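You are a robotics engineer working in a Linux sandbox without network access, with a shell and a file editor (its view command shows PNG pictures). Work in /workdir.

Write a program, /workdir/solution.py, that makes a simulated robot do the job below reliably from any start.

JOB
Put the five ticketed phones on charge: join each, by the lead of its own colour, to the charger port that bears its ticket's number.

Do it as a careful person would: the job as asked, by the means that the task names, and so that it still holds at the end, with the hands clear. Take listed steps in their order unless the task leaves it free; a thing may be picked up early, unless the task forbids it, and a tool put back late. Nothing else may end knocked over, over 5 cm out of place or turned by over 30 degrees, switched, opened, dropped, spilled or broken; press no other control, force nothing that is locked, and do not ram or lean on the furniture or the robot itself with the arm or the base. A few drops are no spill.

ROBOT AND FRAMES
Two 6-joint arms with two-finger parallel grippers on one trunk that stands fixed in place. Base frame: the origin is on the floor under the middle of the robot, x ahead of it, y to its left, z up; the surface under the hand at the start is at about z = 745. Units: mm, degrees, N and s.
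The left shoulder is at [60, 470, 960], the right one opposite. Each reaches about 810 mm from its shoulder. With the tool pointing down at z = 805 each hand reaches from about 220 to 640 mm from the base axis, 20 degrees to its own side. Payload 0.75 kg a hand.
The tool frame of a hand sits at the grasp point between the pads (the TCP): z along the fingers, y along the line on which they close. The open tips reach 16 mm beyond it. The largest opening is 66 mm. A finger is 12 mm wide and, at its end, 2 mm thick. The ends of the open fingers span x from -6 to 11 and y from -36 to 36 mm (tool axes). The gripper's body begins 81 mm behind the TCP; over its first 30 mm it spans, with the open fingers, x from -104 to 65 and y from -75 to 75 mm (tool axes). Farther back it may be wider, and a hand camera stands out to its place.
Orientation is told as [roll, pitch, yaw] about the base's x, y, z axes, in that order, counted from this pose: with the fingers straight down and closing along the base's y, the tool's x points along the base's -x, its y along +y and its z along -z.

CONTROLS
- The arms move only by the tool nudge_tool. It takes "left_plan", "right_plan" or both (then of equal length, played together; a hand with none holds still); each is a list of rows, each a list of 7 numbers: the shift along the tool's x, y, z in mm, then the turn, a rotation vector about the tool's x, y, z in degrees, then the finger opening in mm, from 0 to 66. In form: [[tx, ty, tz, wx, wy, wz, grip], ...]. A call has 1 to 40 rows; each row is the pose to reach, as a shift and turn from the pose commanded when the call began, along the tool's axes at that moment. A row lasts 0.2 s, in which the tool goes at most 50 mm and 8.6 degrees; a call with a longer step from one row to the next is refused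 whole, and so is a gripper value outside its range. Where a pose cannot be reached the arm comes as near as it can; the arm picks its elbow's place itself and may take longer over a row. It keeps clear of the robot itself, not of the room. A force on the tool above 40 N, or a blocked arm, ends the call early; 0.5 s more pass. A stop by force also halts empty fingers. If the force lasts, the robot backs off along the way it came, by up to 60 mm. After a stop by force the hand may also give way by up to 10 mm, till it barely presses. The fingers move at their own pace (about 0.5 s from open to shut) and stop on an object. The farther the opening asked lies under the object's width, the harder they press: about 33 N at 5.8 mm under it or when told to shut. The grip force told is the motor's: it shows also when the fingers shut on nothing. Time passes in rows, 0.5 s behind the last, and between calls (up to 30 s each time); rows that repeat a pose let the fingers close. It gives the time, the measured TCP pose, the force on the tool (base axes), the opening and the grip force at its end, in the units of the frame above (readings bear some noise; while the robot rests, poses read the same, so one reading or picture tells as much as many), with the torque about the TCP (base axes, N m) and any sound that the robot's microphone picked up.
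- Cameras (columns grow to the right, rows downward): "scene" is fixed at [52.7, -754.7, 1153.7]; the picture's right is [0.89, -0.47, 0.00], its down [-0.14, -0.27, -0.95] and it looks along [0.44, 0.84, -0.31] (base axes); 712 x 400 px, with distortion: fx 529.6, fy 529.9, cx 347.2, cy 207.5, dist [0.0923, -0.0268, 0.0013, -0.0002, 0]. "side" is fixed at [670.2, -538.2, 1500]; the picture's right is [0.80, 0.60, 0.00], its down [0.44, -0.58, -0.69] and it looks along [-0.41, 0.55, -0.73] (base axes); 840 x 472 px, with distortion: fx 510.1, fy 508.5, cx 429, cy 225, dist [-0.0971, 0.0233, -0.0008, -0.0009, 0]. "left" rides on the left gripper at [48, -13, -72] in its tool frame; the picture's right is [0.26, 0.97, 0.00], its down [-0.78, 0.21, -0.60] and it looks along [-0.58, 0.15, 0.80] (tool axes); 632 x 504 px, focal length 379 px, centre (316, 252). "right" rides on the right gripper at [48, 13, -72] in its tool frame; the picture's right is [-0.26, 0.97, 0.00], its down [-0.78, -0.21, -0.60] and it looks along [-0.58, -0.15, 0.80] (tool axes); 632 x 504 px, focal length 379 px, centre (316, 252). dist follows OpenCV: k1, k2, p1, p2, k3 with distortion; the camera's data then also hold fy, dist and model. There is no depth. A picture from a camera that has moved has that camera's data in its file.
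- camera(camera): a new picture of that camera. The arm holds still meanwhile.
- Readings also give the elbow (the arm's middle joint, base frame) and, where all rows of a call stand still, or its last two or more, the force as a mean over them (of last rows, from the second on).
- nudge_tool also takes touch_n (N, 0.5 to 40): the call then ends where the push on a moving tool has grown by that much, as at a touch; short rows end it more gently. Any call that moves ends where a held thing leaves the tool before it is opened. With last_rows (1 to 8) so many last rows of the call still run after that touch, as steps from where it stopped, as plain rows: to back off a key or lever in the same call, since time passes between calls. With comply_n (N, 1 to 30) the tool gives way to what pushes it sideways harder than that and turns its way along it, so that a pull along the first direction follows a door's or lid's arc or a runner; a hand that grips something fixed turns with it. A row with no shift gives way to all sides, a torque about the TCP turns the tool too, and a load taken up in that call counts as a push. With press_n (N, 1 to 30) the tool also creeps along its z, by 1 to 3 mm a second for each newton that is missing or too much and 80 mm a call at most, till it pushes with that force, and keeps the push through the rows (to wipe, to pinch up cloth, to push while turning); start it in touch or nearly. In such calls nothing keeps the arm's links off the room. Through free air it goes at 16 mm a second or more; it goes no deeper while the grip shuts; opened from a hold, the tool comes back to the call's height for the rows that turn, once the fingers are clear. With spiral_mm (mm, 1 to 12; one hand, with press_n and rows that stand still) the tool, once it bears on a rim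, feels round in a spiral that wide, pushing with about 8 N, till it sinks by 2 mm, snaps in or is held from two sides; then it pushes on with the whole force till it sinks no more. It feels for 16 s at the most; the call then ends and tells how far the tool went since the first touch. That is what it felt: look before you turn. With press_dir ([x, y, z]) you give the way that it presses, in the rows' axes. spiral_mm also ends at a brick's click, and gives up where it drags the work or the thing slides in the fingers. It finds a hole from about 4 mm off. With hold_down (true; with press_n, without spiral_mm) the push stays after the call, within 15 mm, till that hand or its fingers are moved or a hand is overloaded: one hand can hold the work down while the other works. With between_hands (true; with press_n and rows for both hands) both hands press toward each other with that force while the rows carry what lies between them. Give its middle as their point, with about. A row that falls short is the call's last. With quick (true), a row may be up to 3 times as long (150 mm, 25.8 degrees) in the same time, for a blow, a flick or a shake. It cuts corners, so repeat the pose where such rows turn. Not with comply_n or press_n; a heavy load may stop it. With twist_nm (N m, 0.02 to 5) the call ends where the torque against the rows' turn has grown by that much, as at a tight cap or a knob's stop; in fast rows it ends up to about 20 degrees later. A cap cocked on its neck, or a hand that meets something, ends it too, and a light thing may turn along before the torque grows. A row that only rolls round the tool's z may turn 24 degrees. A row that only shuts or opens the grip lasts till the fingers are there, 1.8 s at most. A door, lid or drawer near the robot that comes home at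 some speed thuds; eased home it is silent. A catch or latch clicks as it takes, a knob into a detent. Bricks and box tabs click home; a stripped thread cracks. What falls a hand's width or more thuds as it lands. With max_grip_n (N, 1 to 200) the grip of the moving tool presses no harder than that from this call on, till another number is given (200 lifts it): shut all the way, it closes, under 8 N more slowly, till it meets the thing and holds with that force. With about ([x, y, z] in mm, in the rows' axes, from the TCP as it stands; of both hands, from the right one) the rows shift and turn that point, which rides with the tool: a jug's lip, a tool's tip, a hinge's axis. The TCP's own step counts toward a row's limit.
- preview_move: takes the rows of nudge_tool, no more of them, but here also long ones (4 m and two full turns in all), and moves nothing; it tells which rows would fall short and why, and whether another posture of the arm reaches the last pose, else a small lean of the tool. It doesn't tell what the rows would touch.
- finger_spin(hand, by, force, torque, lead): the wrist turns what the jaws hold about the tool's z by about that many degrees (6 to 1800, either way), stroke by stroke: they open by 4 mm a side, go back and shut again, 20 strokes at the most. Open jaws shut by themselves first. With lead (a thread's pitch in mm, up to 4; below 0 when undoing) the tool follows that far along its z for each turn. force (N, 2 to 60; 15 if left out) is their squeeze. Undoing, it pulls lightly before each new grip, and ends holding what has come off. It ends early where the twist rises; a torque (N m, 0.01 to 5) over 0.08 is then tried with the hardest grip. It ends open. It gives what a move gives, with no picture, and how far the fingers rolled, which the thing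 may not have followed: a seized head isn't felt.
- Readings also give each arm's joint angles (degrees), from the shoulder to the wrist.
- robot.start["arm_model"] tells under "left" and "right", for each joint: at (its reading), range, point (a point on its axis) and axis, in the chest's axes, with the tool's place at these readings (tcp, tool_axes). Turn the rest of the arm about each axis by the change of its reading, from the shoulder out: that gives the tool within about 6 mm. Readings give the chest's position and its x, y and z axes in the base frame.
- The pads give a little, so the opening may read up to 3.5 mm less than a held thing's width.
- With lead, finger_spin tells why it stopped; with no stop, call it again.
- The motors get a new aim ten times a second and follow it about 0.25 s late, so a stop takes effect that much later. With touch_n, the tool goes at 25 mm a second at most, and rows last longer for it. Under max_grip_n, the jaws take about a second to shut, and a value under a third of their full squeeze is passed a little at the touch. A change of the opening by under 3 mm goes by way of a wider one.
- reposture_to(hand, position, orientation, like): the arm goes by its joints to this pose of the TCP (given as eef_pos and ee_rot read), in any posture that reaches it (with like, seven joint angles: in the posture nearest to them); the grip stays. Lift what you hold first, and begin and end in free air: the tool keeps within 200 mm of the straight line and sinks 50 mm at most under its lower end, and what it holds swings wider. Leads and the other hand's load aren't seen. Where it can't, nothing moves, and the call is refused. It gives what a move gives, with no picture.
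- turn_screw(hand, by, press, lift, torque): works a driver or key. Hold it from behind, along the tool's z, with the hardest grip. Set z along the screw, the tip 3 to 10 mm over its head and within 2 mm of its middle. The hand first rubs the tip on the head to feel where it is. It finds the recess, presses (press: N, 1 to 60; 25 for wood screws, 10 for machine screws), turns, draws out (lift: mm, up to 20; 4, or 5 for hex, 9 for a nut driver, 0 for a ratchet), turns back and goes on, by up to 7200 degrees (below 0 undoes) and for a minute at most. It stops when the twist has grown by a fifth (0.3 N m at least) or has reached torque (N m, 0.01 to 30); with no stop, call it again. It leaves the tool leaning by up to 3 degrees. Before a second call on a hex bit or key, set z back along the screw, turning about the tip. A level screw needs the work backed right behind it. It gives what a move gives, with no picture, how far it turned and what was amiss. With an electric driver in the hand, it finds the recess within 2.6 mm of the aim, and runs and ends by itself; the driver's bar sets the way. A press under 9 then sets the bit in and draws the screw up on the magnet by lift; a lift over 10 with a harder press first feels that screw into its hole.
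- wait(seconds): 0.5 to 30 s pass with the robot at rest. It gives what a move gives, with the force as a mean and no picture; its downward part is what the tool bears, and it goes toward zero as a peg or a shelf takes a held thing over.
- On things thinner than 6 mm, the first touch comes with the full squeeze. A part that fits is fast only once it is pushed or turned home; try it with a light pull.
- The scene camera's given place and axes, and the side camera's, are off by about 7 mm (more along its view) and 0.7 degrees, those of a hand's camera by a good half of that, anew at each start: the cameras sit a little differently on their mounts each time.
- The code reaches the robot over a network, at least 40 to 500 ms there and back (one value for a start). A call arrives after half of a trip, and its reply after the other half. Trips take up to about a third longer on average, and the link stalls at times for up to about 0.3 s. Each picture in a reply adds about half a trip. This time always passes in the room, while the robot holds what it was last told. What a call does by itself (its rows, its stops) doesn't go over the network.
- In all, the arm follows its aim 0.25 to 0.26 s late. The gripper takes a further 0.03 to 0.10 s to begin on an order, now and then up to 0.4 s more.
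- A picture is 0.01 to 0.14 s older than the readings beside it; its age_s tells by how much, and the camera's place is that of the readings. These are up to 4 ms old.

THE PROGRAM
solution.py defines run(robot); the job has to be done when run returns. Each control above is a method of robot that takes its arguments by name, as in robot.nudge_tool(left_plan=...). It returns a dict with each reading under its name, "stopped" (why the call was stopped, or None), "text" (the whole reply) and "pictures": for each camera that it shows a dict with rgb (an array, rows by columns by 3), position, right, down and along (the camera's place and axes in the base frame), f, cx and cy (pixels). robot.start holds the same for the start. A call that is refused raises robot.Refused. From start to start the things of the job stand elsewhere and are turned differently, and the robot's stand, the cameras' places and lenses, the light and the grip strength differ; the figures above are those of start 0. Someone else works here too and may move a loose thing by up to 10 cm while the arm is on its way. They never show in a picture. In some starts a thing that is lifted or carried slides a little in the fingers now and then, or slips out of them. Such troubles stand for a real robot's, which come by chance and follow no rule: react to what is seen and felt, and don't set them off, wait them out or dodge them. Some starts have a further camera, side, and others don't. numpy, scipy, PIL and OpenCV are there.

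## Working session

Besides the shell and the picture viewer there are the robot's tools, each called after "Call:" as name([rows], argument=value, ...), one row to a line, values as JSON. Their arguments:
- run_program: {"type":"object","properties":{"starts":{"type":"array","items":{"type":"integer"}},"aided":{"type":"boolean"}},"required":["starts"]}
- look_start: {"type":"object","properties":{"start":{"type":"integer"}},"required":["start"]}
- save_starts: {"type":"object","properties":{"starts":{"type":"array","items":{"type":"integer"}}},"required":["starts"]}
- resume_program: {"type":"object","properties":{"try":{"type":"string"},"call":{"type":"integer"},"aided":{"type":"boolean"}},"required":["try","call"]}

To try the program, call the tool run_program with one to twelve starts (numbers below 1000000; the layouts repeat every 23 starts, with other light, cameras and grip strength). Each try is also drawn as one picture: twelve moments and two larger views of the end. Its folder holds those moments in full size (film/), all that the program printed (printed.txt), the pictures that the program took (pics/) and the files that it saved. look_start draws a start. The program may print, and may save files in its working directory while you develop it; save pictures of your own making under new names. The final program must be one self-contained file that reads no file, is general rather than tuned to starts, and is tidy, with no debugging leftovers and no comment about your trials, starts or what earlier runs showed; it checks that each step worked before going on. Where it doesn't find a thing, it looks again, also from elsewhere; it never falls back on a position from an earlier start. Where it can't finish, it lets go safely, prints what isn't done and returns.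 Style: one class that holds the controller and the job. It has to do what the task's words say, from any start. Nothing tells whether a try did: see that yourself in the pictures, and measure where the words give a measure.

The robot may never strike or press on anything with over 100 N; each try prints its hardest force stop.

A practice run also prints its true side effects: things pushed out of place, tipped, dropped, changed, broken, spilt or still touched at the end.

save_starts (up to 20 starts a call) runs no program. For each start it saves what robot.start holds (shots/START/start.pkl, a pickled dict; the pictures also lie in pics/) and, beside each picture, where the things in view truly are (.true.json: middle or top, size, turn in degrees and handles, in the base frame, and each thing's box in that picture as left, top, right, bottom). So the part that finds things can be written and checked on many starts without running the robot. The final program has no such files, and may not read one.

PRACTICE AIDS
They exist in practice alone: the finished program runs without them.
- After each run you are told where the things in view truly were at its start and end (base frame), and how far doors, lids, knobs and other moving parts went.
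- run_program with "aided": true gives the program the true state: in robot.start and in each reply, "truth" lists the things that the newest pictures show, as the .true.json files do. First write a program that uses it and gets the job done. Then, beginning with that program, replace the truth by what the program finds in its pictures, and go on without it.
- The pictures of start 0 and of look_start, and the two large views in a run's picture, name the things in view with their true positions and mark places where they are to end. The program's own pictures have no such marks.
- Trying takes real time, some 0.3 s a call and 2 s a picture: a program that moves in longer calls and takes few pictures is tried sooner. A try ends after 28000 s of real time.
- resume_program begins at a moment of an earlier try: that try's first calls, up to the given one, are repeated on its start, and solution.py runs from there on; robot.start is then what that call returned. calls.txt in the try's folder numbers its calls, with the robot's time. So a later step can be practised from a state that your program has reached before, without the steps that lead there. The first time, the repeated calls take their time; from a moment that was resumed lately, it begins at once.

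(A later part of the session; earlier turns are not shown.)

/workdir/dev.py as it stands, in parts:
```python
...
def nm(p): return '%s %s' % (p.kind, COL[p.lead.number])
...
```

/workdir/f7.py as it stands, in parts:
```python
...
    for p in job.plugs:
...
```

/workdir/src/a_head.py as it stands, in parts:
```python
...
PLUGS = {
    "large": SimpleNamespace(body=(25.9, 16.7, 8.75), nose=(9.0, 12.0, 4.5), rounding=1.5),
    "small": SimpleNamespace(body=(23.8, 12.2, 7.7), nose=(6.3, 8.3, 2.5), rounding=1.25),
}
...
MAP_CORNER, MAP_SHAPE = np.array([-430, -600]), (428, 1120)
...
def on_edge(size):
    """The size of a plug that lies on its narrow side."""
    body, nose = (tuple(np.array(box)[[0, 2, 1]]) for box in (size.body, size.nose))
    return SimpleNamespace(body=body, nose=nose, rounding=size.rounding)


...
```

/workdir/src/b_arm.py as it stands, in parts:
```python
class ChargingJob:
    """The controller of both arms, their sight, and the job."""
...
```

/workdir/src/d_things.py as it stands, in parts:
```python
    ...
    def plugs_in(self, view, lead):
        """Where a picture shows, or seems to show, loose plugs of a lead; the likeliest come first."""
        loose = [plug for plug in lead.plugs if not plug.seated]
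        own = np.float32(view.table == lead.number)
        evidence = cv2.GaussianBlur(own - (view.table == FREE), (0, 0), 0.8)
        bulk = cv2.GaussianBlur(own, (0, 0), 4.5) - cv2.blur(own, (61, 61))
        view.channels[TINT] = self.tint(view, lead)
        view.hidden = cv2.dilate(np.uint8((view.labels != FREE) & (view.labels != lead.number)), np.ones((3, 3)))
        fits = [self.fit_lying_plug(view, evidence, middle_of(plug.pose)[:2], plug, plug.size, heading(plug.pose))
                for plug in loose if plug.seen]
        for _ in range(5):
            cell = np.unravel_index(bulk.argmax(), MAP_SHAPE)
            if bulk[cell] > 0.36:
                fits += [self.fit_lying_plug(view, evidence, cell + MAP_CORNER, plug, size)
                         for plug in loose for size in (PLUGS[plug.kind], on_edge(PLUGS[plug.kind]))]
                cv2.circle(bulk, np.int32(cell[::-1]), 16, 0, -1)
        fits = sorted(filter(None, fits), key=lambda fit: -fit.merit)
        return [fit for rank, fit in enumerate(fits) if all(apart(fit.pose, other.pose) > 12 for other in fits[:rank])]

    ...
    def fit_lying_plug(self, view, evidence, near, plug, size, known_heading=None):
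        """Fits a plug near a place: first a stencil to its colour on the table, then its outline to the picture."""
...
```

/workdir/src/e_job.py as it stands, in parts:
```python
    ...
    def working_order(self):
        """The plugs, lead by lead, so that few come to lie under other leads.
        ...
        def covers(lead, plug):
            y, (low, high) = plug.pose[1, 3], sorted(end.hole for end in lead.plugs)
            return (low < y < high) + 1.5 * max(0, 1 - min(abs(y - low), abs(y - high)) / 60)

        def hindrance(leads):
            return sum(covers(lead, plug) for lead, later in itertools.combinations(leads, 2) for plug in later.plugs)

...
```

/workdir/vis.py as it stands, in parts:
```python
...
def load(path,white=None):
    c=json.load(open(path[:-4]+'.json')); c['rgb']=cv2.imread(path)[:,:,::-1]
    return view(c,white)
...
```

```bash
            costs_here = costs + 1000 * (self.spare_reach(arm, spots @ tipping @ held_at) < 5)
            for index in np.argsort(costs_here)[:400:1 if len(tippings) == 1 else 3]:
                goal = spots[index] @ tipping @ held_at
                if clears_rack(goal, 30) and self.ease(arm, goal) > 10:
                    return spots[index] @ tipping
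        raise RuntimeError("there is no room to lay it down")

    # ------------------------------------------------------------------ handling a plug

    def approach(self, arm, plug, grip):
        """Brings the open fingers above a lying plug and looks whether it is still there; gives the pose to grip at."""
        def gripping():
            return shifted(level(plug.pose), (0, 0, plug.size.body[2] / 2 - plug.pose[2, 3])) @ grip.pose

        self.travel(arm, shifted(gripping() @ frame(shift=(8, 0, 0)), (0, 0, 30)), grip=grip.opening + 10)
        view = self.look(arm)
        self.chart(view)
        fit = self.spot_plug(view, plug)
        spine = sample(view.table, cells(carry(plug.pose, [[(x, 0, 0) for x in range(-21, 0, 2)]])), UNSEEN)
        if fit and fit.quality > 0.65 and apart(fit.pose, plug.pose) < 8 and fit.pose[:3, 0] @ plug.pose[:3, 0] > 0.95:
            plug.pose = fit.pose if grip.on_body else plug.pose
        elif np.mean(spine == FREE) > 0.35:
            raise RuntimeError("it no longer lies where it lay")
        return gripping()

    def pick(self, arm, plug, grip):
        """Takes a lying plug, draws it back from under whatever lies across it, and lifts it."""
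        goal, tips = self.approach(arm, plug, grip), np.array([4, 0, 16])
        self.move(arm, shifted(goal, (0, 0, 11)), stride=8, grip=grip.opening)
        for height, tolerance in ((8, (2, 1.2, 3)), (0, (2, 2, 1))):
            place = carry(goal, tips) + (0, 0, height)
            for _ in range(3):
                miss = (carry(self.tool(arm), tips) - place) @ plug.pose[:3, :3]
                if np.all(np.abs(miss) < tolerance) or arm.force[2] > 6:
                    break
                self.trim(arm, tips, place)
        if (carry(self.tool(arm), tips) - carry(goal, tips))[2] > 3.5:
            raise RuntimeError("the fingers came down on something")
        self.set_grip(arm, 0)
        self.judge_width(arm, plug, grip)
        arm.held, plug.in_hand, plug.on_body = plug, inverse(grip.pose), grip.on_body
        here = self.tool(arm)
        back = here[:3, 0] * (1, 1, 0) * np.sign(-grip.pose[0, 0])
        back = unit(back) * (back[0] < 0.3) * (25 if grip.on_body else 15 - grip.pose[0, 3])
        self.move(arm, shifted(here, back * 0.25 + (0, 0, 5)), shifted(here, back * 0.9 + (0, 0, 14)),
                  shifted(here, back + (0, 0, 45)), stride=10)

    @staticmethod
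    def judge_width(arm, plug, grip):
        """Tells by the opening of the shut fingers what they hold, and on which side the plug lay."""
        width = arm.width + PAD_GIVE
        if not grip.on_body and 1.4 * CABLE < width < 2.2 * SLEEVE:
            return
        for size in (PLUGS[plug.kind], on_edge(PLUGS[plug.kind])):
            if grip.on_body and abs(width - size.body[1]) < 1.3:
                plug.size = size
                return
        if not plug.partner.seated and abs(width - PLUGS[plug.partner.kind].body[1]) < 1:
            plug.pose, plug.partner.pose = plug.partner.pose, plug.pose
        elif width < 2 * SLEEVE:
            plug.mistakes.append(plug.pose)
        raise RuntimeError("the fingers did not close on it alone")

    def check_hold(self, arm):
        """Looks how the plug sits between the fingers."""
        if abs(arm.width + PAD_GIVE - arm.held.size.body[1]) > 1.5 or not self.sight_held_plug(arm, self.look(arm)):
            raise RuntimeError("it is not held as it should be")

    def lay_down(self, arm):
        """Lays the held plug on a clear place; one that lay on its narrow side is tipped over."""
        plug = arm.held
        spot = self.free_spot(arm, plug, inverse(plug.in_hand))
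        goal = spot @ inverse(plug.in_hand)
        body = carry(spot, corners((0,), *plug.size.body[1:]))
        lowest = min(body[:, 2].min() - 0.5, carry(goal, finger_points(arm.width + 12))[:, 2].min() - 1.5)
        self.travel(arm, shifted(goal, (0, 0, 14 - lowest)))
        self.move(arm, shifted(goal, (0, 0, -lowest)), stride=4)
        plug.pose, plug.size, plug.toppled = level(spot), PLUGS[plug.kind], plug.toppled + (not lies_flat(plug.size))
        plug.seen, plug.mistakes = False, []
        self.let_go(arm)

    def let_go(self, arm, spare=12):
        self.set_grip(arm, min(arm.width + spare, 66))
        arm.held, here = None, self.tool(arm)
        self.move(arm, shifted(here, (0, 0, 14) - here[:3, 2] * 8), shifted(here, (0, 0, 25) - here[:3, 2] * 40), stride=10)

    def nose(self, arm):
        """Where the tip of the held plug's nose is."""
        return carry(self.tool(arm), nose_tip(arm.held))

    def line_up(self, arm, mouth, gaps):
        """Brings the tip of the plug's nose before a place at the mouth of its hole, in ever shorter steps."""
        plug = arm.held
        for gap in gaps:
            self.move(arm, seat_of(plug, gap) @ inverse(plug.in_hand), stride=6)
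            self.check_hold(arm)
        grip = inverse(plug.in_hand)
        if not 0.15 < grip[0, 2] < 0.8 or carry(grip, FINGERTIP)[:, 0].max() > -2:
            raise RuntimeError("it has shifted too far in the fingers")
        for _ in range(8):
            at = self.nose(arm)
            if at[0] > -3.5 and np.abs(at[1:] - mouth).max() < 0.6:
                break
            self.trim(arm, nose_tip(plug), (min(0.5 * at[0], -2), *mouth))

    def feed(self, arm, mouth):
        """Feeds the nose forward in short steps and pushes the harder, the more it is held up; True if it snaps in.

        Each joint is sent beyond its place by what it yields under the push, so that the push stays straight.
        """
        wrist, way, drift = arm.command[3:], np.zeros(3), np.zeros(3)
        push, depth, inside, self.snapped = 0.0, -np.inf, False, False
        for count in range(36):
            at, shift = self.leverage(arm, nose_tip(arm.held))
            if not inside and at[0] > ENTERED:
                inside, mouth = True, at[1:]
            gained, depth = at[0] - depth, at[0]
            if gained < 0.4:
                push += 2.5 if inside else 2 if depth > -1.5 else 0.7
            if self.snapped or push > np.interp(depth, (0, ENTERED), (PUSH_FEELING, PUSH_HOME)) or np.linalg.norm(arm.force) > 30:
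                break
            miss = mouth - at[1:]
            if inside:
                miss -= np.clip(miss, -0.4, 0.4)
            step = np.linalg.solve(shift[:, :3], np.r_[1.0, miss])
            way = np.where(np.abs(step) > SMALLEST_STEP, np.sign(step), way)
            drift += np.linalg.solve(shift[:, :3], np.r_[0, miss]) * 0.8 * (count > 0)
            sag, friction = self.softness(arm, arm.joints)
            command = np.r_[(arm.joints + sag)[:3] + step + drift + way * (friction[:3] - 0.08 * DEG), wrist]
            self.send(arm, [command + push * shift[0] / STIFFNESS])
        slack = np.r_[(arm.joints + self.softness(arm, arm.joints)[0])[:3], wrist]
        self.send(arm, [(arm.command + slack) / 2, slack])
        return self.snapped and depth > ENTERED

    def plug_in(self, arm):
        plug = arm.held
        self.travel(arm, shifted(seat_of(plug, 28) @ inverse(plug.in_hand), (0, 0, 15)))
        for attempt, aside in enumerate(FEELING):
            mouth = np.add((plug.hole, HOLE_HEIGHT), aside)
            self.line_up(arm, mouth, (13,) if attempt else (24, 13))
            plug.seated = self.feed(arm, mouth)
            if not plug.seated:
                self.check_hold(arm)
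                plug.seated = self.nose(arm)[0] > plug.size.nose[0] - 1
            if plug.seated:
                return self.let_go(arm, 8 if plug.kind == "large" else 16)
        raise RuntimeError("it did not go into its hole")

    def advance(self, plug):
        """Takes a plug into its hole, or else to a place from where that can be done."""
        self.find(plug)
        leg = self.plan_leg(plug)
        arms = sorted(self.arms, key=lambda arm: arm is not leg.arm)
        if leg.grip.cost > 2:
            self.look_down(carry(plug.pose, (-65, 0, 0)), NEAR_LOOK, arms)
            leg = self.plan_leg(plug)
        if not leg.direct:
            self.look_down((-130, self.free_spot(leg.arm, plug, leg.grip.pose)[1, 3]), WIDE_LOOK, arms)
        self.pick(leg.arm, plug, leg.grip)
        if leg.direct and lies_flat(plug.size):
            self.check_hold(leg.arm)
            self.plug_in(leg.arm)
        else:
            self.lay_down(leg.arm)

    def recover(self, arm):
        """Brings a hand that was at work back to a safe state, empty and above the table."""
        plug, here = arm.held, self.tool(arm)
        if plug:
            plug.pose, plug.seen = frame(shift=(min(here[0, 3], -20), here[1, 3], 0)), False
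            if arm.width > CABLE and not (plug.kind == "small" and self.nose(arm)[0] > 1.5):
                try:
                    self.move(arm, shifted(here, (-15, 0, 0)), stride=5)
                    return self.lay_down(arm)
                except (RuntimeError, self.robot.Refused):
                    pass
        if plug or here[2, 3] < TRAVEL_HEIGHT - 15:
            self.let_go(arm, 8)

    # ------------------------------------------------------------------ the job

    def inspect(self):
        """Looks at every plug that is taken to be in its hole; those that are not seen there count as loose."""
        doubtful = {plug.hole for plug in self.plugs if plug.seated}
        for back, height, pitch in ((-70, 150, -5), (-60, 115, -5), (-85, 105, -20)):
            for hole in sorted(doubtful):
                arm, goal = self.nearer_arms(hole)[0], hand_pose((back, hole, height), pitch=pitch)
                if hole in doubtful and self.ease(arm, goal):
                    self.travel(arm, goal, grip=66)
                    view = self.look(arm)
                    self.chart(view)
                    doubtful -= {plug.hole for plug in self.plugs if self.seen_in_hole(view, plug)}
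        for plug in self.plugs:
            if plug.hole in doubtful:
                plug.seated, plug.seen, plug.pose = False, False, frame(shift=(-30, plug.hole, 0))

    def try_plug(self, plug):
        for _ in range(TURNS_PER_ROUND):
            if plug.seated:
                break
            try:
                self.advance(plug)
            except (RuntimeError, self.robot.Refused) as trouble:
                print(f"Setback with the {plug.kind} plug for bay {plug.lead.number + 1}: {trouble}")
                plug.setbacks += 1
                for arm in self.arms:
                    self.recover(arm)

    def work(self):
        try:
            self.survey()
            order = self.working_order()
            for _ in range(ROUNDS):
                for plug in order:
                    self.try_plug(plug)
                self.inspect()
                if all(plug.seated for plug in order):
                    break
        except (RuntimeError, self.robot.Refused) as trouble:
            print("Given up:", trouble)
        for arm in self.arms:
            self.park(arm)
        for plug in self.plugs:
            if not plug.seated:
                print(f"Not done: the {plug.kind} plug for bay {plug.lead.number + 1} is not plugged in.")
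E
python - <<'E'
s=open('/workdir/dev.py').read()
def sub(a,b):
    global s
    assert a in s,a; s=s.replace(a,b)
sub("""v = super().find(plug); say(' found', nm(plug), fmp(plug.pose), 'q %.2f' % s.spot_plug(v, plug).quality, true_plug(s, plug)); return v""","""super().find(plug); say(' found', nm(plug), fmp(plug.pose), 'flat' if lies_flat(plug.size) else 'EDGE', true_plug(s, plug))
    def spot_plug(s, view, plug, *a):
        f = super().spot_plug(view, plug, *a)
        if a or view.camera[2, 3] < 140: say('   fit', f and '%s q %.2f m %.2f %s' % (fmp(f.pose), f.quality, f.merit, '' if lies_flat(f.size) else 'EDGE'))
        return f
    def working_order(s):
        o = super().working_order(); say('ORDER', [nm(p) for p in o]); return o""")
sub("def plan_leg(s, view, plug):","def plan_leg(s, plug):"); sub("super().plan_leg(view, plug)","super().plan_leg(plug)")
sub("l.grip.opening, 'cpu","l.grip.opening, 'body' if l.grip.on_body else 'CABLE', 'cpu")
i=s.index("    def sight_seated_plug"); j=s.index("    def send("); s=s[:i]+s[j:]
sub("'SNAP' if s.snapped else 'no', 'depth %.1f' % d,","'SNAP' if s.snapped else 'no', d,")
sub("r = super().inspect(); say('INSPECTED', r); return r","super().inspect(); say('INSPECTED', [nm(p) for p in s.plugs if not p.seated])")
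sub("""t['yaw'] + 90, t.get('tilt'))""","""t['yaw'] + 90, '%s z%s' % (t.get('tilt'), np.array(t.get('foot_top_z', [0, 0])) - 745))""")
sub("""    def advance(s, plug, *a):
""","""    def try_plug(s, plug):
        super().try_plug(plug); say('TRIED', nm(plug), plug.seated)
    def advance(s, plug, *a):
""")
open('/workdir/dev.py','w').write(s)
E
cat > f7.py <<'E'
from off import *
def upgrade(job):
    for l in job.leads: l.plugs=tuple(p for p in job.plugs if p.lead is l)
    for p in job.plugs:
        p.size=PLUGS[p.kind]; p.seen=True; p.toppled=0; p.mistakes=[]; p.side=1 if p.kind=='large' else -1
if __name__=='__main__':
  for run,n,name in (('015_start0',145,'small blue'),('015_start0',197,'small red'),('015_start1',194,'small green'),('015_start7',151,'small green'),('015_start9',166,'small green'),('015_start0',29,'large green')):
    L=looks(run); job,arm,v=again(L[n]); upgrade(job); job.chart(v)
    p=[p for p in job.plugs if nm(p)==name][0]; t=time.time()
    f=job.spot_plug(v,p); print(run,name,f and (fmp(f.pose),f.quality,f.merit,f.size.body),truepos(v,p),time.time()-t)
    if n==29: print([nm(p) for p in job.working_order()])
    if f:
        job.note(p,f); t=time.time(); l=job.plan_leg(p); print('  ',l.arm.name,l.direct,l.cost,l.grip.cost,l.grip.on_body,l.grip.pose[:3,3],l.grip.pose[0,2],time.time()-t)
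        ck=pickle.load(open(sorted(g for g in glob.glob(f'runs/{run}/ck*') if int(g[-8:-4])<n)[-1],'rb'))[1]; job.table=np.where(job.table==UNSEEN,ck['table'],job.table)
        t=time.time(); print('  ',fmp(job.free_spot(l.arm,p,l.grip.pose)),time.time()-t)
E
python f7.py
```

```text
015_start0 small blue ('[-37.4  -9.9   4. ] [ 0.2 -0.1 -3.6]', np.float64(0.6182251288039344), np.float64(0.8158272351218877), (23.8, 12.2, 7.7)) (array([-48.31, -16.74,   5.85]), 268.0, -1) 0.32077550888061523
   right True 0.0625 0.0625 True [-17.78   0.    16.97] 0.5446390350150271 0.05936121940612793
   [ -40.  -110.     3.8] [ 0.  0. -6.] 0.03687238693237305
015_start0 small red ('[-87.2 -34.4   3.7] [ 0.5 -0.  18.2]', np.float64(0.6208959953614503), np.float64(0.8201900054202143), (23.8, 12.2, 7.7)) (array([-87.68, -34.3 ,   4.  ]), 18.0, 0) 0.2222127914428711
   left False 13.601948621197822 10.601948621197822 False [-54.62   1.31  15.44] 0.4200121898383671 0.494678258895874
   [-80.  -80.    3.8] [  0.    0.  -21.1] 0.0402219295501709
015_start1 small green ('[-58.4  43.3   3.8] [ 0.2  0.5 14.1]', np.float64(0.7382082793685576), np.float64(0.9377038009913502), (23.8, 12.2, 7.7)) (array([-58.47,  42.97,   4.  ]), 13.0, 0) 0.3849508762359619
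   left False 4.5625 0.0625 True [-17.78   0.    16.97] 0.5446390350150271 0.061505794525146484
   [-110.  -190.     3.8] [  0.    0.  -27.6] 0.03922224044799805
015_start7 small green ('[-108.9 -102.3    6. ] [  0.3   0.  -41.8]', np.float64(0.9039862680713853), np.float64(0.8620308745904637), (np.float64(23.8), np.float64(7.7), np.float64(12.2))) (array([-107.83, -100.14,    6.  ]), -21.0, 0) 0.34963154792785645
   right False 3.0625 0.0625 True [-8.5  0.  12.3] -0.0 0.04554295539855957
   [-110.  -100.     6.1] [ 40.    0.  -16.4] 0.04036140441894531
015_start9 small green ('[ -99.  -118.7    5.9] [  1.5   0.2 -44.5]', np.float64(0.8414238479918793), np.float64(0.7986148268309167), (np.float64(23.8), np.float64(7.7), np.float64(12.2))) (array([ -98.83, -107.98,    6.  ]), 35.0, 0) 0.15117764472961426
   right False 3.0625 0.0625 True [-8.5  0.  12.3] -0.0 0.05558300018310547
   [-110.  -120.     6.1] [ 40.    0.  -18.9] 0.04728102684020996
015_start0 large green ('[-47.6 153.9   4.4] [-0.2  0.2  4.8]', np.float64(0.8594531176786918), np.float64(1.059342905148427), (25.9, 16.7, 8.75)) (array([-47.57, 153.59,   4.  ]), 4.0, 0) 1.194554328918457
['large red', 'small red', 'large yellow', 'small yellow', 'large purple', 'small purple', 'small green', 'large green', 'small blue', 'large blue']
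   left True 0.0625 0.0625 True [-17.44   0.    16.44] 0.5446390350150271 0.06254959106445312
   [-110.   150.     4.4] [0.  0.  6.2] 0.04487490653991699
```

```bash
cd /workdir && cat > ed.py <<'E'
def sub(p,a,b):
    p='/workdir/'+p; s=open(p).read(); assert s.count(a)==1,(p,s.count(a),a); open(p,'w').write(s.replace(a,b))
A,B,C,D,E='src/a_head.py','src/b_arm.py','src/c_sight.py','src/d_things.py','src/e_job.py'
E
python - <<'E'
from ed import *
sub(E,"""            return sum(covers(lead, plug) for lead, later in itertools.combinations(leads, 2) for plug in later.plugs)""",
"""            return sum(sum(covers(lead, plug) for lead in leads[:rank]) ** 2
                       for rank, later in enumerate(leads) for plug in later.plugs)""")
sub(D,"""        for _ in range(5):
            cell = np.unravel_index(bulk.argmax(), MAP_SHAPE)
            if bulk[cell] > 0.36:
                fits += [self.fit_lying_plug(view, evidence, cell + MAP_CORNER, plug, size)
                         for plug in loose for size in (PLUGS[plug.kind], on_edge(PLUGS[plug.kind]))]
                cv2.circle(bulk, np.int32(cell[::-1]), 16, 0, -1)
""","""        for _ in range(7):
            cell = np.unravel_index(bulk.argmax(), MAP_SHAPE)
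            if bulk[cell] > 0.33:
                fits += [self.fit_lying_plug(view, evidence, cell + MAP_CORNER, plug, size)
                         for plug in loose for size in (PLUGS[plug.kind], on_edge(PLUGS[plug.kind]))]
                cv2.circle(bulk, np.int32(cell[::-1]), 16, 0, -1)
""")
E
python f7.py 2>&1 | cut -c1-200 | head -20; cat > f8.py <<'E'
from f7 import *
for run in ('015_start0','015_start1','015_start2','015_start7','015_start9','015_start10'):
    job=ChargingJob.__new__(ChargingJob); job.__dict__.update(pickle.load(open(f'runs/{run}/ck0026.pkl','rb'))[1]); upgrade(job)
    print(run,[nm(p)[0]+nm(p)[5:] for p in job.working_order()],[int(p.pose[1,3]) for p in job.plugs])
E
python f8.py
```

```text
015_start0 small blue ('[-37.4  -9.9   4. ] [ 0.2 -0.1 -3.6]', np.float64(0.6182251288039344), np.float64(0.8158272351218877), (23.8, 12.2, 7.7)) (array([-48.31, -16.74,   5.85]), 268.0, -1) 0.4179868
   right True 0.0625 0.0625 True [-17.78   0.    16.97] 0.5446390350150271 0.06578516960144043
   [ -40.  -110.     3.8] [ 0.  0. -6.] 0.04458880424499512
015_start0 small red ('[-87.2 -34.4   3.7] [ 0.5 -0.  18.2]', np.float64(0.6208959953614503), np.float64(0.8201900054202143), (23.8, 12.2, 7.7)) (array([-87.68, -34.3 ,   4.  ]), 18.0, 0) 0.3751018047
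   left False 13.601948621197822 10.601948621197822 False [-54.62   1.31  15.44] 0.4200121898383671 0.4716007709503174
   [-80.  -80.    3.8] [  0.    0.  -21.1] 0.061475515365600586
015_start1 small green ('[-58.4  43.3   3.8] [ 0.2  0.5 14.1]', np.float64(0.7382082793685576), np.float64(0.9377038009913502), (23.8, 12.2, 7.7)) (array([-58.47,  42.97,   4.  ]), 13.0, 0) 0.38712644
   left False 4.5625 0.0625 True [-17.78   0.    16.97] 0.5446390350150271 0.07078933715820312
   [-110.  -190.     3.8] [  0.    0.  -27.6] 0.041168212890625
015_start7 small green ('[-108.9 -102.3    6. ] [  0.3   0.  -41.8]', np.float64(0.9039862680713853), np.float64(0.8620308745904637), (np.float64(23.8), np.float64(7.7), np.float64(12.2))) (array([-10
   right False 3.0625 0.0625 True [-8.5  0.  12.3] -0.0 0.0521693229675293
   [-110.  -100.     6.1] [ 40.    0.  -16.4] 0.03947305679321289
015_start9 small green ('[ -99.  -118.8    5.9] [  1.5   0.  -44.6]', np.float64(0.8458301516718725), np.float64(0.8030092133529388), (np.float64(23.8), np.float64(7.7), np.float64(12.2))) (array([ -9
   right False 3.0625 0.0625 True [-8.5  0.  12.3] -0.0 0.04816555976867676
   [-110.  -120.     6.1] [ 40.    0.  -18.9] 0.04073143005371094
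015_start0 large green ('[-47.6 153.9   4.4] [-0.2  0.2  4.8]', np.float64(0.8594531176786918), np.float64(1.059342905148427), (25.9, 16.7, 8.75)) (array([-47.57, 153.59,   4.  ]), 4.0, 0) 1.667787790
['large red', 'small red', 'small green', 'large green', 'large yellow', 'small yellow', 'large purple', 'small purple', 'small blue', 'large blue']
   left True 0.0625 0.0625 True [-17.44   0.    16.44] 0.5446390350150271 0.06281065940856934
   [-110.   150.     4.4] [0.  0.  6.2] 0.052466392517089844
015_start0 ['l red', 's red', 's green', 'l green', 'l yellow', 's yellow', 'l purple', 's purple', 's blue', 'l blue'] [-98, -142, 153, 100, 258, 218, -247, -290, 16, -35]
015_start1 ['l red', 's red', 's green', 'l green', 'l yellow', 's yellow', 'l purple', 's purple', 's blue', 'l blue'] [-124, -172, 94, 42, 257, 208, -294, -344, -15, -60]
015_start2 ['l red', 's red', 's green', 'l green', 'l yellow', 's yellow', 's purple', 'l purple', 's blue', 'l blue'] [-132, -183, 146, 95, 234, 187, -299, -351, -27, -72]
015_start7 ['l red', 's red', 's green', 'l green', 'l yellow', 's yellow', 'l purple', 's purple', 's blue', 'l blue'] [-77, -129, 178, 125, 293, 242, -265, -317, 2, -48]
015_start9 ['l red', 's red', 'l purple', 's purple', 's green', 'l green', 's blue', 'l blue', 'l yellow', 's yellow'] [-32, -84, 130, 78, 233, 182, -271, -322, 31, -14]
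015_start10 ['s blue', 'l blue', 'l red', 's red', 's purple', 'l purple', 's green', 'l green', 'l yellow', 's yellow'] [-153, -202, 146, 98, 265, 218, -304, -354, 42, 0]
```

```bash
cd /workdir; ls; cat mk.sh; cat xa.py; cat dev.py; wc -l src/*
```

```text
__pycache__
ba0.py
ba1.py
ba2.py
base.py
bl0.py
col0.py
dev.py
ed.py
err0.py
f0.py
f1.py
f2.py
f3.py
f4.py
f5.py
f6.py
f7.py
f8.py
fing0.py
fit0.py
fr0.py
fr1.py
fr2.py
fr3.py
fr4.py
fr5.py
h0.py
h1.py
h2.py
h3.py
h4.py
h5.py
h6.py
h7.py
k0.py
k1.py
kin.py
mk.sh
off.py
pics
runs
shots
solution.py
src
start0
t1.py
t2.py
t3.py
t4.py
t5.py
t6.py
t7.py
tmp
tools.py
vis.py
x1.py
x2.py
x3.py
x4.py
xa.py
xb.py
#!/bin/bash
cd /workdir && cat src/[a-y]_*.py dev.py "$1" > solution.py && python -m py_compile solution.py
def run(robot):
    try: Dev(Spy(robot)).work()
    except Exception: say(traceback.format_exc()); raise
    say('END')


import pickle, os, time, traceback
np.set_printoptions(suppress=True, linewidth=200, precision=1)
COL = ['purple', 'green', 'blue', 'yellow', 'red']
def say(*a): print(*a, file=open('notes.txt', 'a'))
def fmt(T): return '%s %s' % (T[:3, 3].round(1), Rotation.from_matrix(T[:3, :3] * [-1, 1, -1]).as_euler('xyz', degrees=True).round(1))
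def fmp(T): return 'None' if T is None else '%s %s' % (T[:3, 3].round(1), Rotation.from_matrix(T[:3, :3]).as_euler('xyz', degrees=True).round(1))
def nm(p): return '%s %s' % (p.kind, COL[p.lead.number])
class Spy:
    def __init__(s, robot): s.r = robot; s.start = robot.start; s.n = 0; s.truth = {}; s.last = robot.start; s.Refused = robot.Refused; s.c = None; s.tn = {}
    def __getattr__(s, name):
        f = getattr(s.r, name)
        def call(**k):
            rep = f(**k); s.n += 1
            for t in rep.get('truth', []):
                s.truth[t['name']] = t; s.tn[t['name']] = s.n
                if 'phone' in t['name'] and s.c is None: s.c = round((t['centre'][1] - BAYS[COL.index(t['name'].split()[0])] - 5) / 50) * 50 + 5
            if name != 'camera':
                s.last = rep
                if 'heard' in rep['text']: say('    heard', s.n, [l for l in rep['text'].split('\n') if 'heard' in l])
            return rep
        return call
class Dev(ChargingJob):
    def save(s, tag):
        d = {k: v for k, v in s.__dict__.items() if k != 'robot'}
        pickle.dump((s.robot.n, d), open('ck%04d.pkl' % s.robot.n, 'wb')); say('CK', s.robot.n, 't%.0f' % s.robot.last['time'], tag)
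    def follow(s, arm, path):
        q0 = arm.joints
        try: super().follow(arm, path)
        finally: say('  #%d %s t%.0f' % (s.robot.n, arm.name[0], s.robot.last['time']), fmt(s.tool(arm)), 'want', ((path[-1] - q0)[:3] / DEG * 100).round().astype(int), 'miss', ((arm.joints - path[-1]) / DEG * 100).round().astype(int), 'F', arm.force, 'w', arm.width, 'j5 %.0f' % (arm.joints[4] / DEG), s.robot.last['stopped'] or '')
    def trim(s, arm, point, place):
        super().trim(arm, point, place); say('     trim to', np.array(place), 'off', carry(s.tool(arm), point) - place)
    def sight_rack(s, arm, view):
        a = s.tool(arm); view.n = s.robot.n
        pickle.dump((s.robot.n, s.arms.index(arm) if False else int(arm is s.arms[1]), {k: v for k, v in s.__dict__.items() if k not in ('robot', 'table')}, {k: t for k, t in s.robot.truth.items() if s.robot.tn[k] == s.robot.n}, s.robot.c), open('looks.pkl', 'ab'))
        n = super().sight_rack(arm, view); d = twist(inverse(a) @ s.tool(arm))
        say('  #%d look %s' % (s.robot.n, arm.name[0]), n, (d[:3] / DEG).round(1), d[3:].round(1)); return n
    def survey(s):
        super().survey()
        for p in s.plugs: say('SURVEY', nm(p), p.hole, fmp(p.pose), true_plug(s, p, 99))
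    def try_plug(s, plug):
        super().try_plug(plug); say('TRIED', nm(plug), plug.seated)
    def advance(s, plug, *a):
        s.save('ADVANCE ' + nm(plug))
        if s.robot.last['time'] > s.limit: raise TimeoutError
        try: return super().advance(plug, *a)
        except Exception as e: say('SETBACK', nm(plug), repr(e)); raise
    def find(s, plug):
        super().find(plug); say(' found', nm(plug), fmp(plug.pose), 'flat' if lies_flat(plug.size) else 'EDGE', true_plug(s, plug))
    def spot_plug(s, view, plug, *a):
        f = super().spot_plug(view, plug, *a)
        if a or view.camera[2, 3] < 140: say('   fit', f and '%s q %.2f m %.2f %s' % (fmp(f.pose), f.quality, f.merit, '' if lies_flat(f.size) else 'EDGE'))
        return f
    def working_order(s):
        o = super().working_order(); say('ORDER', [nm(p) for p in o]); return o
    def plan_leg(s, plug):
        t = time.process_time(); l = super().plan_leg(plug); say(' leg', l.arm.name, 'direct' if l.direct else 'relay', 'cost %.1f grip %.1f' % (l.cost, l.grip.cost), fmt(l.grip.pose), l.grip.opening, 'body' if l.grip.on_body else 'CABLE', 'cpu %.1f' % (time.process_time() - t)); return l
    def free_spot(s, *a):
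        t = time.process_time(); p = super().free_spot(*a); say(' spot', fmp(p), 'cpu %.1f' % (time.process_time() - t)); return p
    def set_grip(s, arm, width):
        super().set_grip(arm, width); say(' grip', width, '->', arm.width, s.robot.last[arm.name + '_grip_force'], 'F', arm.force)
    def sight_held_plug(s, arm, view):
        ok = super().sight_held_plug(arm, view); p = arm.held
        say(' held', ok, fmt(inverse(p.in_hand)), ok and round(p.fit.share, 2), fmp(s.tool(arm) @ p.in_hand), true_plug(s, p)); return ok
    def send(s, arm, commands):
        try: super().send(arm, commands)
        finally:
            if s.feeding: p = arm.held; say('      #%d tip' % s.robot.n, carry(s.tool(arm), nose_tip(p)) - (0, p.hole, 40), 'F', arm.force, 'M', (arm.torque * 1000).round(), 'e', ((arm.command - arm.joints - s.softness(arm, arm.joints)[0]) / DEG).round(1), 'w', arm.width)
    feeding = False; limit = 1e9
    def feed(s, arm, mouth):
        p = arm.held; a = carry(s.tool(arm), nose_tip(p)) - (0, p.hole, 40); s.feeding = True; n = s.robot.n
        try: d = super().feed(arm, mouth)
        finally: s.feeding = False
        say(' FEED', arm.name, nm(p), mouth - (p.hole, 40), 'from', a, 'to', carry(s.tool(arm), nose_tip(p)) - (0, p.hole, 40), 'SNAP' if s.snapped else 'no', d, 'calls', s.robot.n - n)
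        if s.peek:
            keep = p.in_hand, arm.state, arm.covariance; s.sight_held_plug(arm, s.look(arm)); p.in_hand, arm.state, arm.covariance = keep
        return d
    peek = False
    def inspect(s):
        s.save('INSPECT'); super().inspect(); say('INSPECTED', [nm(p) for p in s.plugs if not p.seated])
def resume(robot, path):
    j = Dev.__new__(Dev); n, d = pickle.load(open(path, 'rb')); j.__dict__.update(d); j.robot = Spy(robot); j.robot.n = n
    for arm in j.arms:
        if arm.name + '_eef_pos' in robot.start:
            q = arm.joints; j.take_readings(arm, robot.start); arm.command = arm.command + arm.joints - q
    return j
def true_plug(j, plug, age=0):
    name = nm(plug) + ' plug'; t = j.robot.truth.get(name)
    if not t or j.robot.tn[name] < j.robot.n - age: return ''
    a = (t['yaw'] + 90) * DEG; d = (plug.size.body[0] - plug.size.nose[0]) / 2
    return 'TRUE %s yaw %s tilt %s' % ((np.array(t['centre']) - (525, j.robot.c or 0, 745) + (d * np.cos(a), d * np.sin(a), 0)).round(1), t['yaw'] + 90, '%s z%s' % (t.get('tilt'), np.array(t.get('foot_top_z', [0, 0])) - 745))
  338 src/a_head.py
  223 src/b_arm.py
  153 src/c_sight.py
  150 src/d_things.py
  410 src/e_job.py
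 1274 total
```

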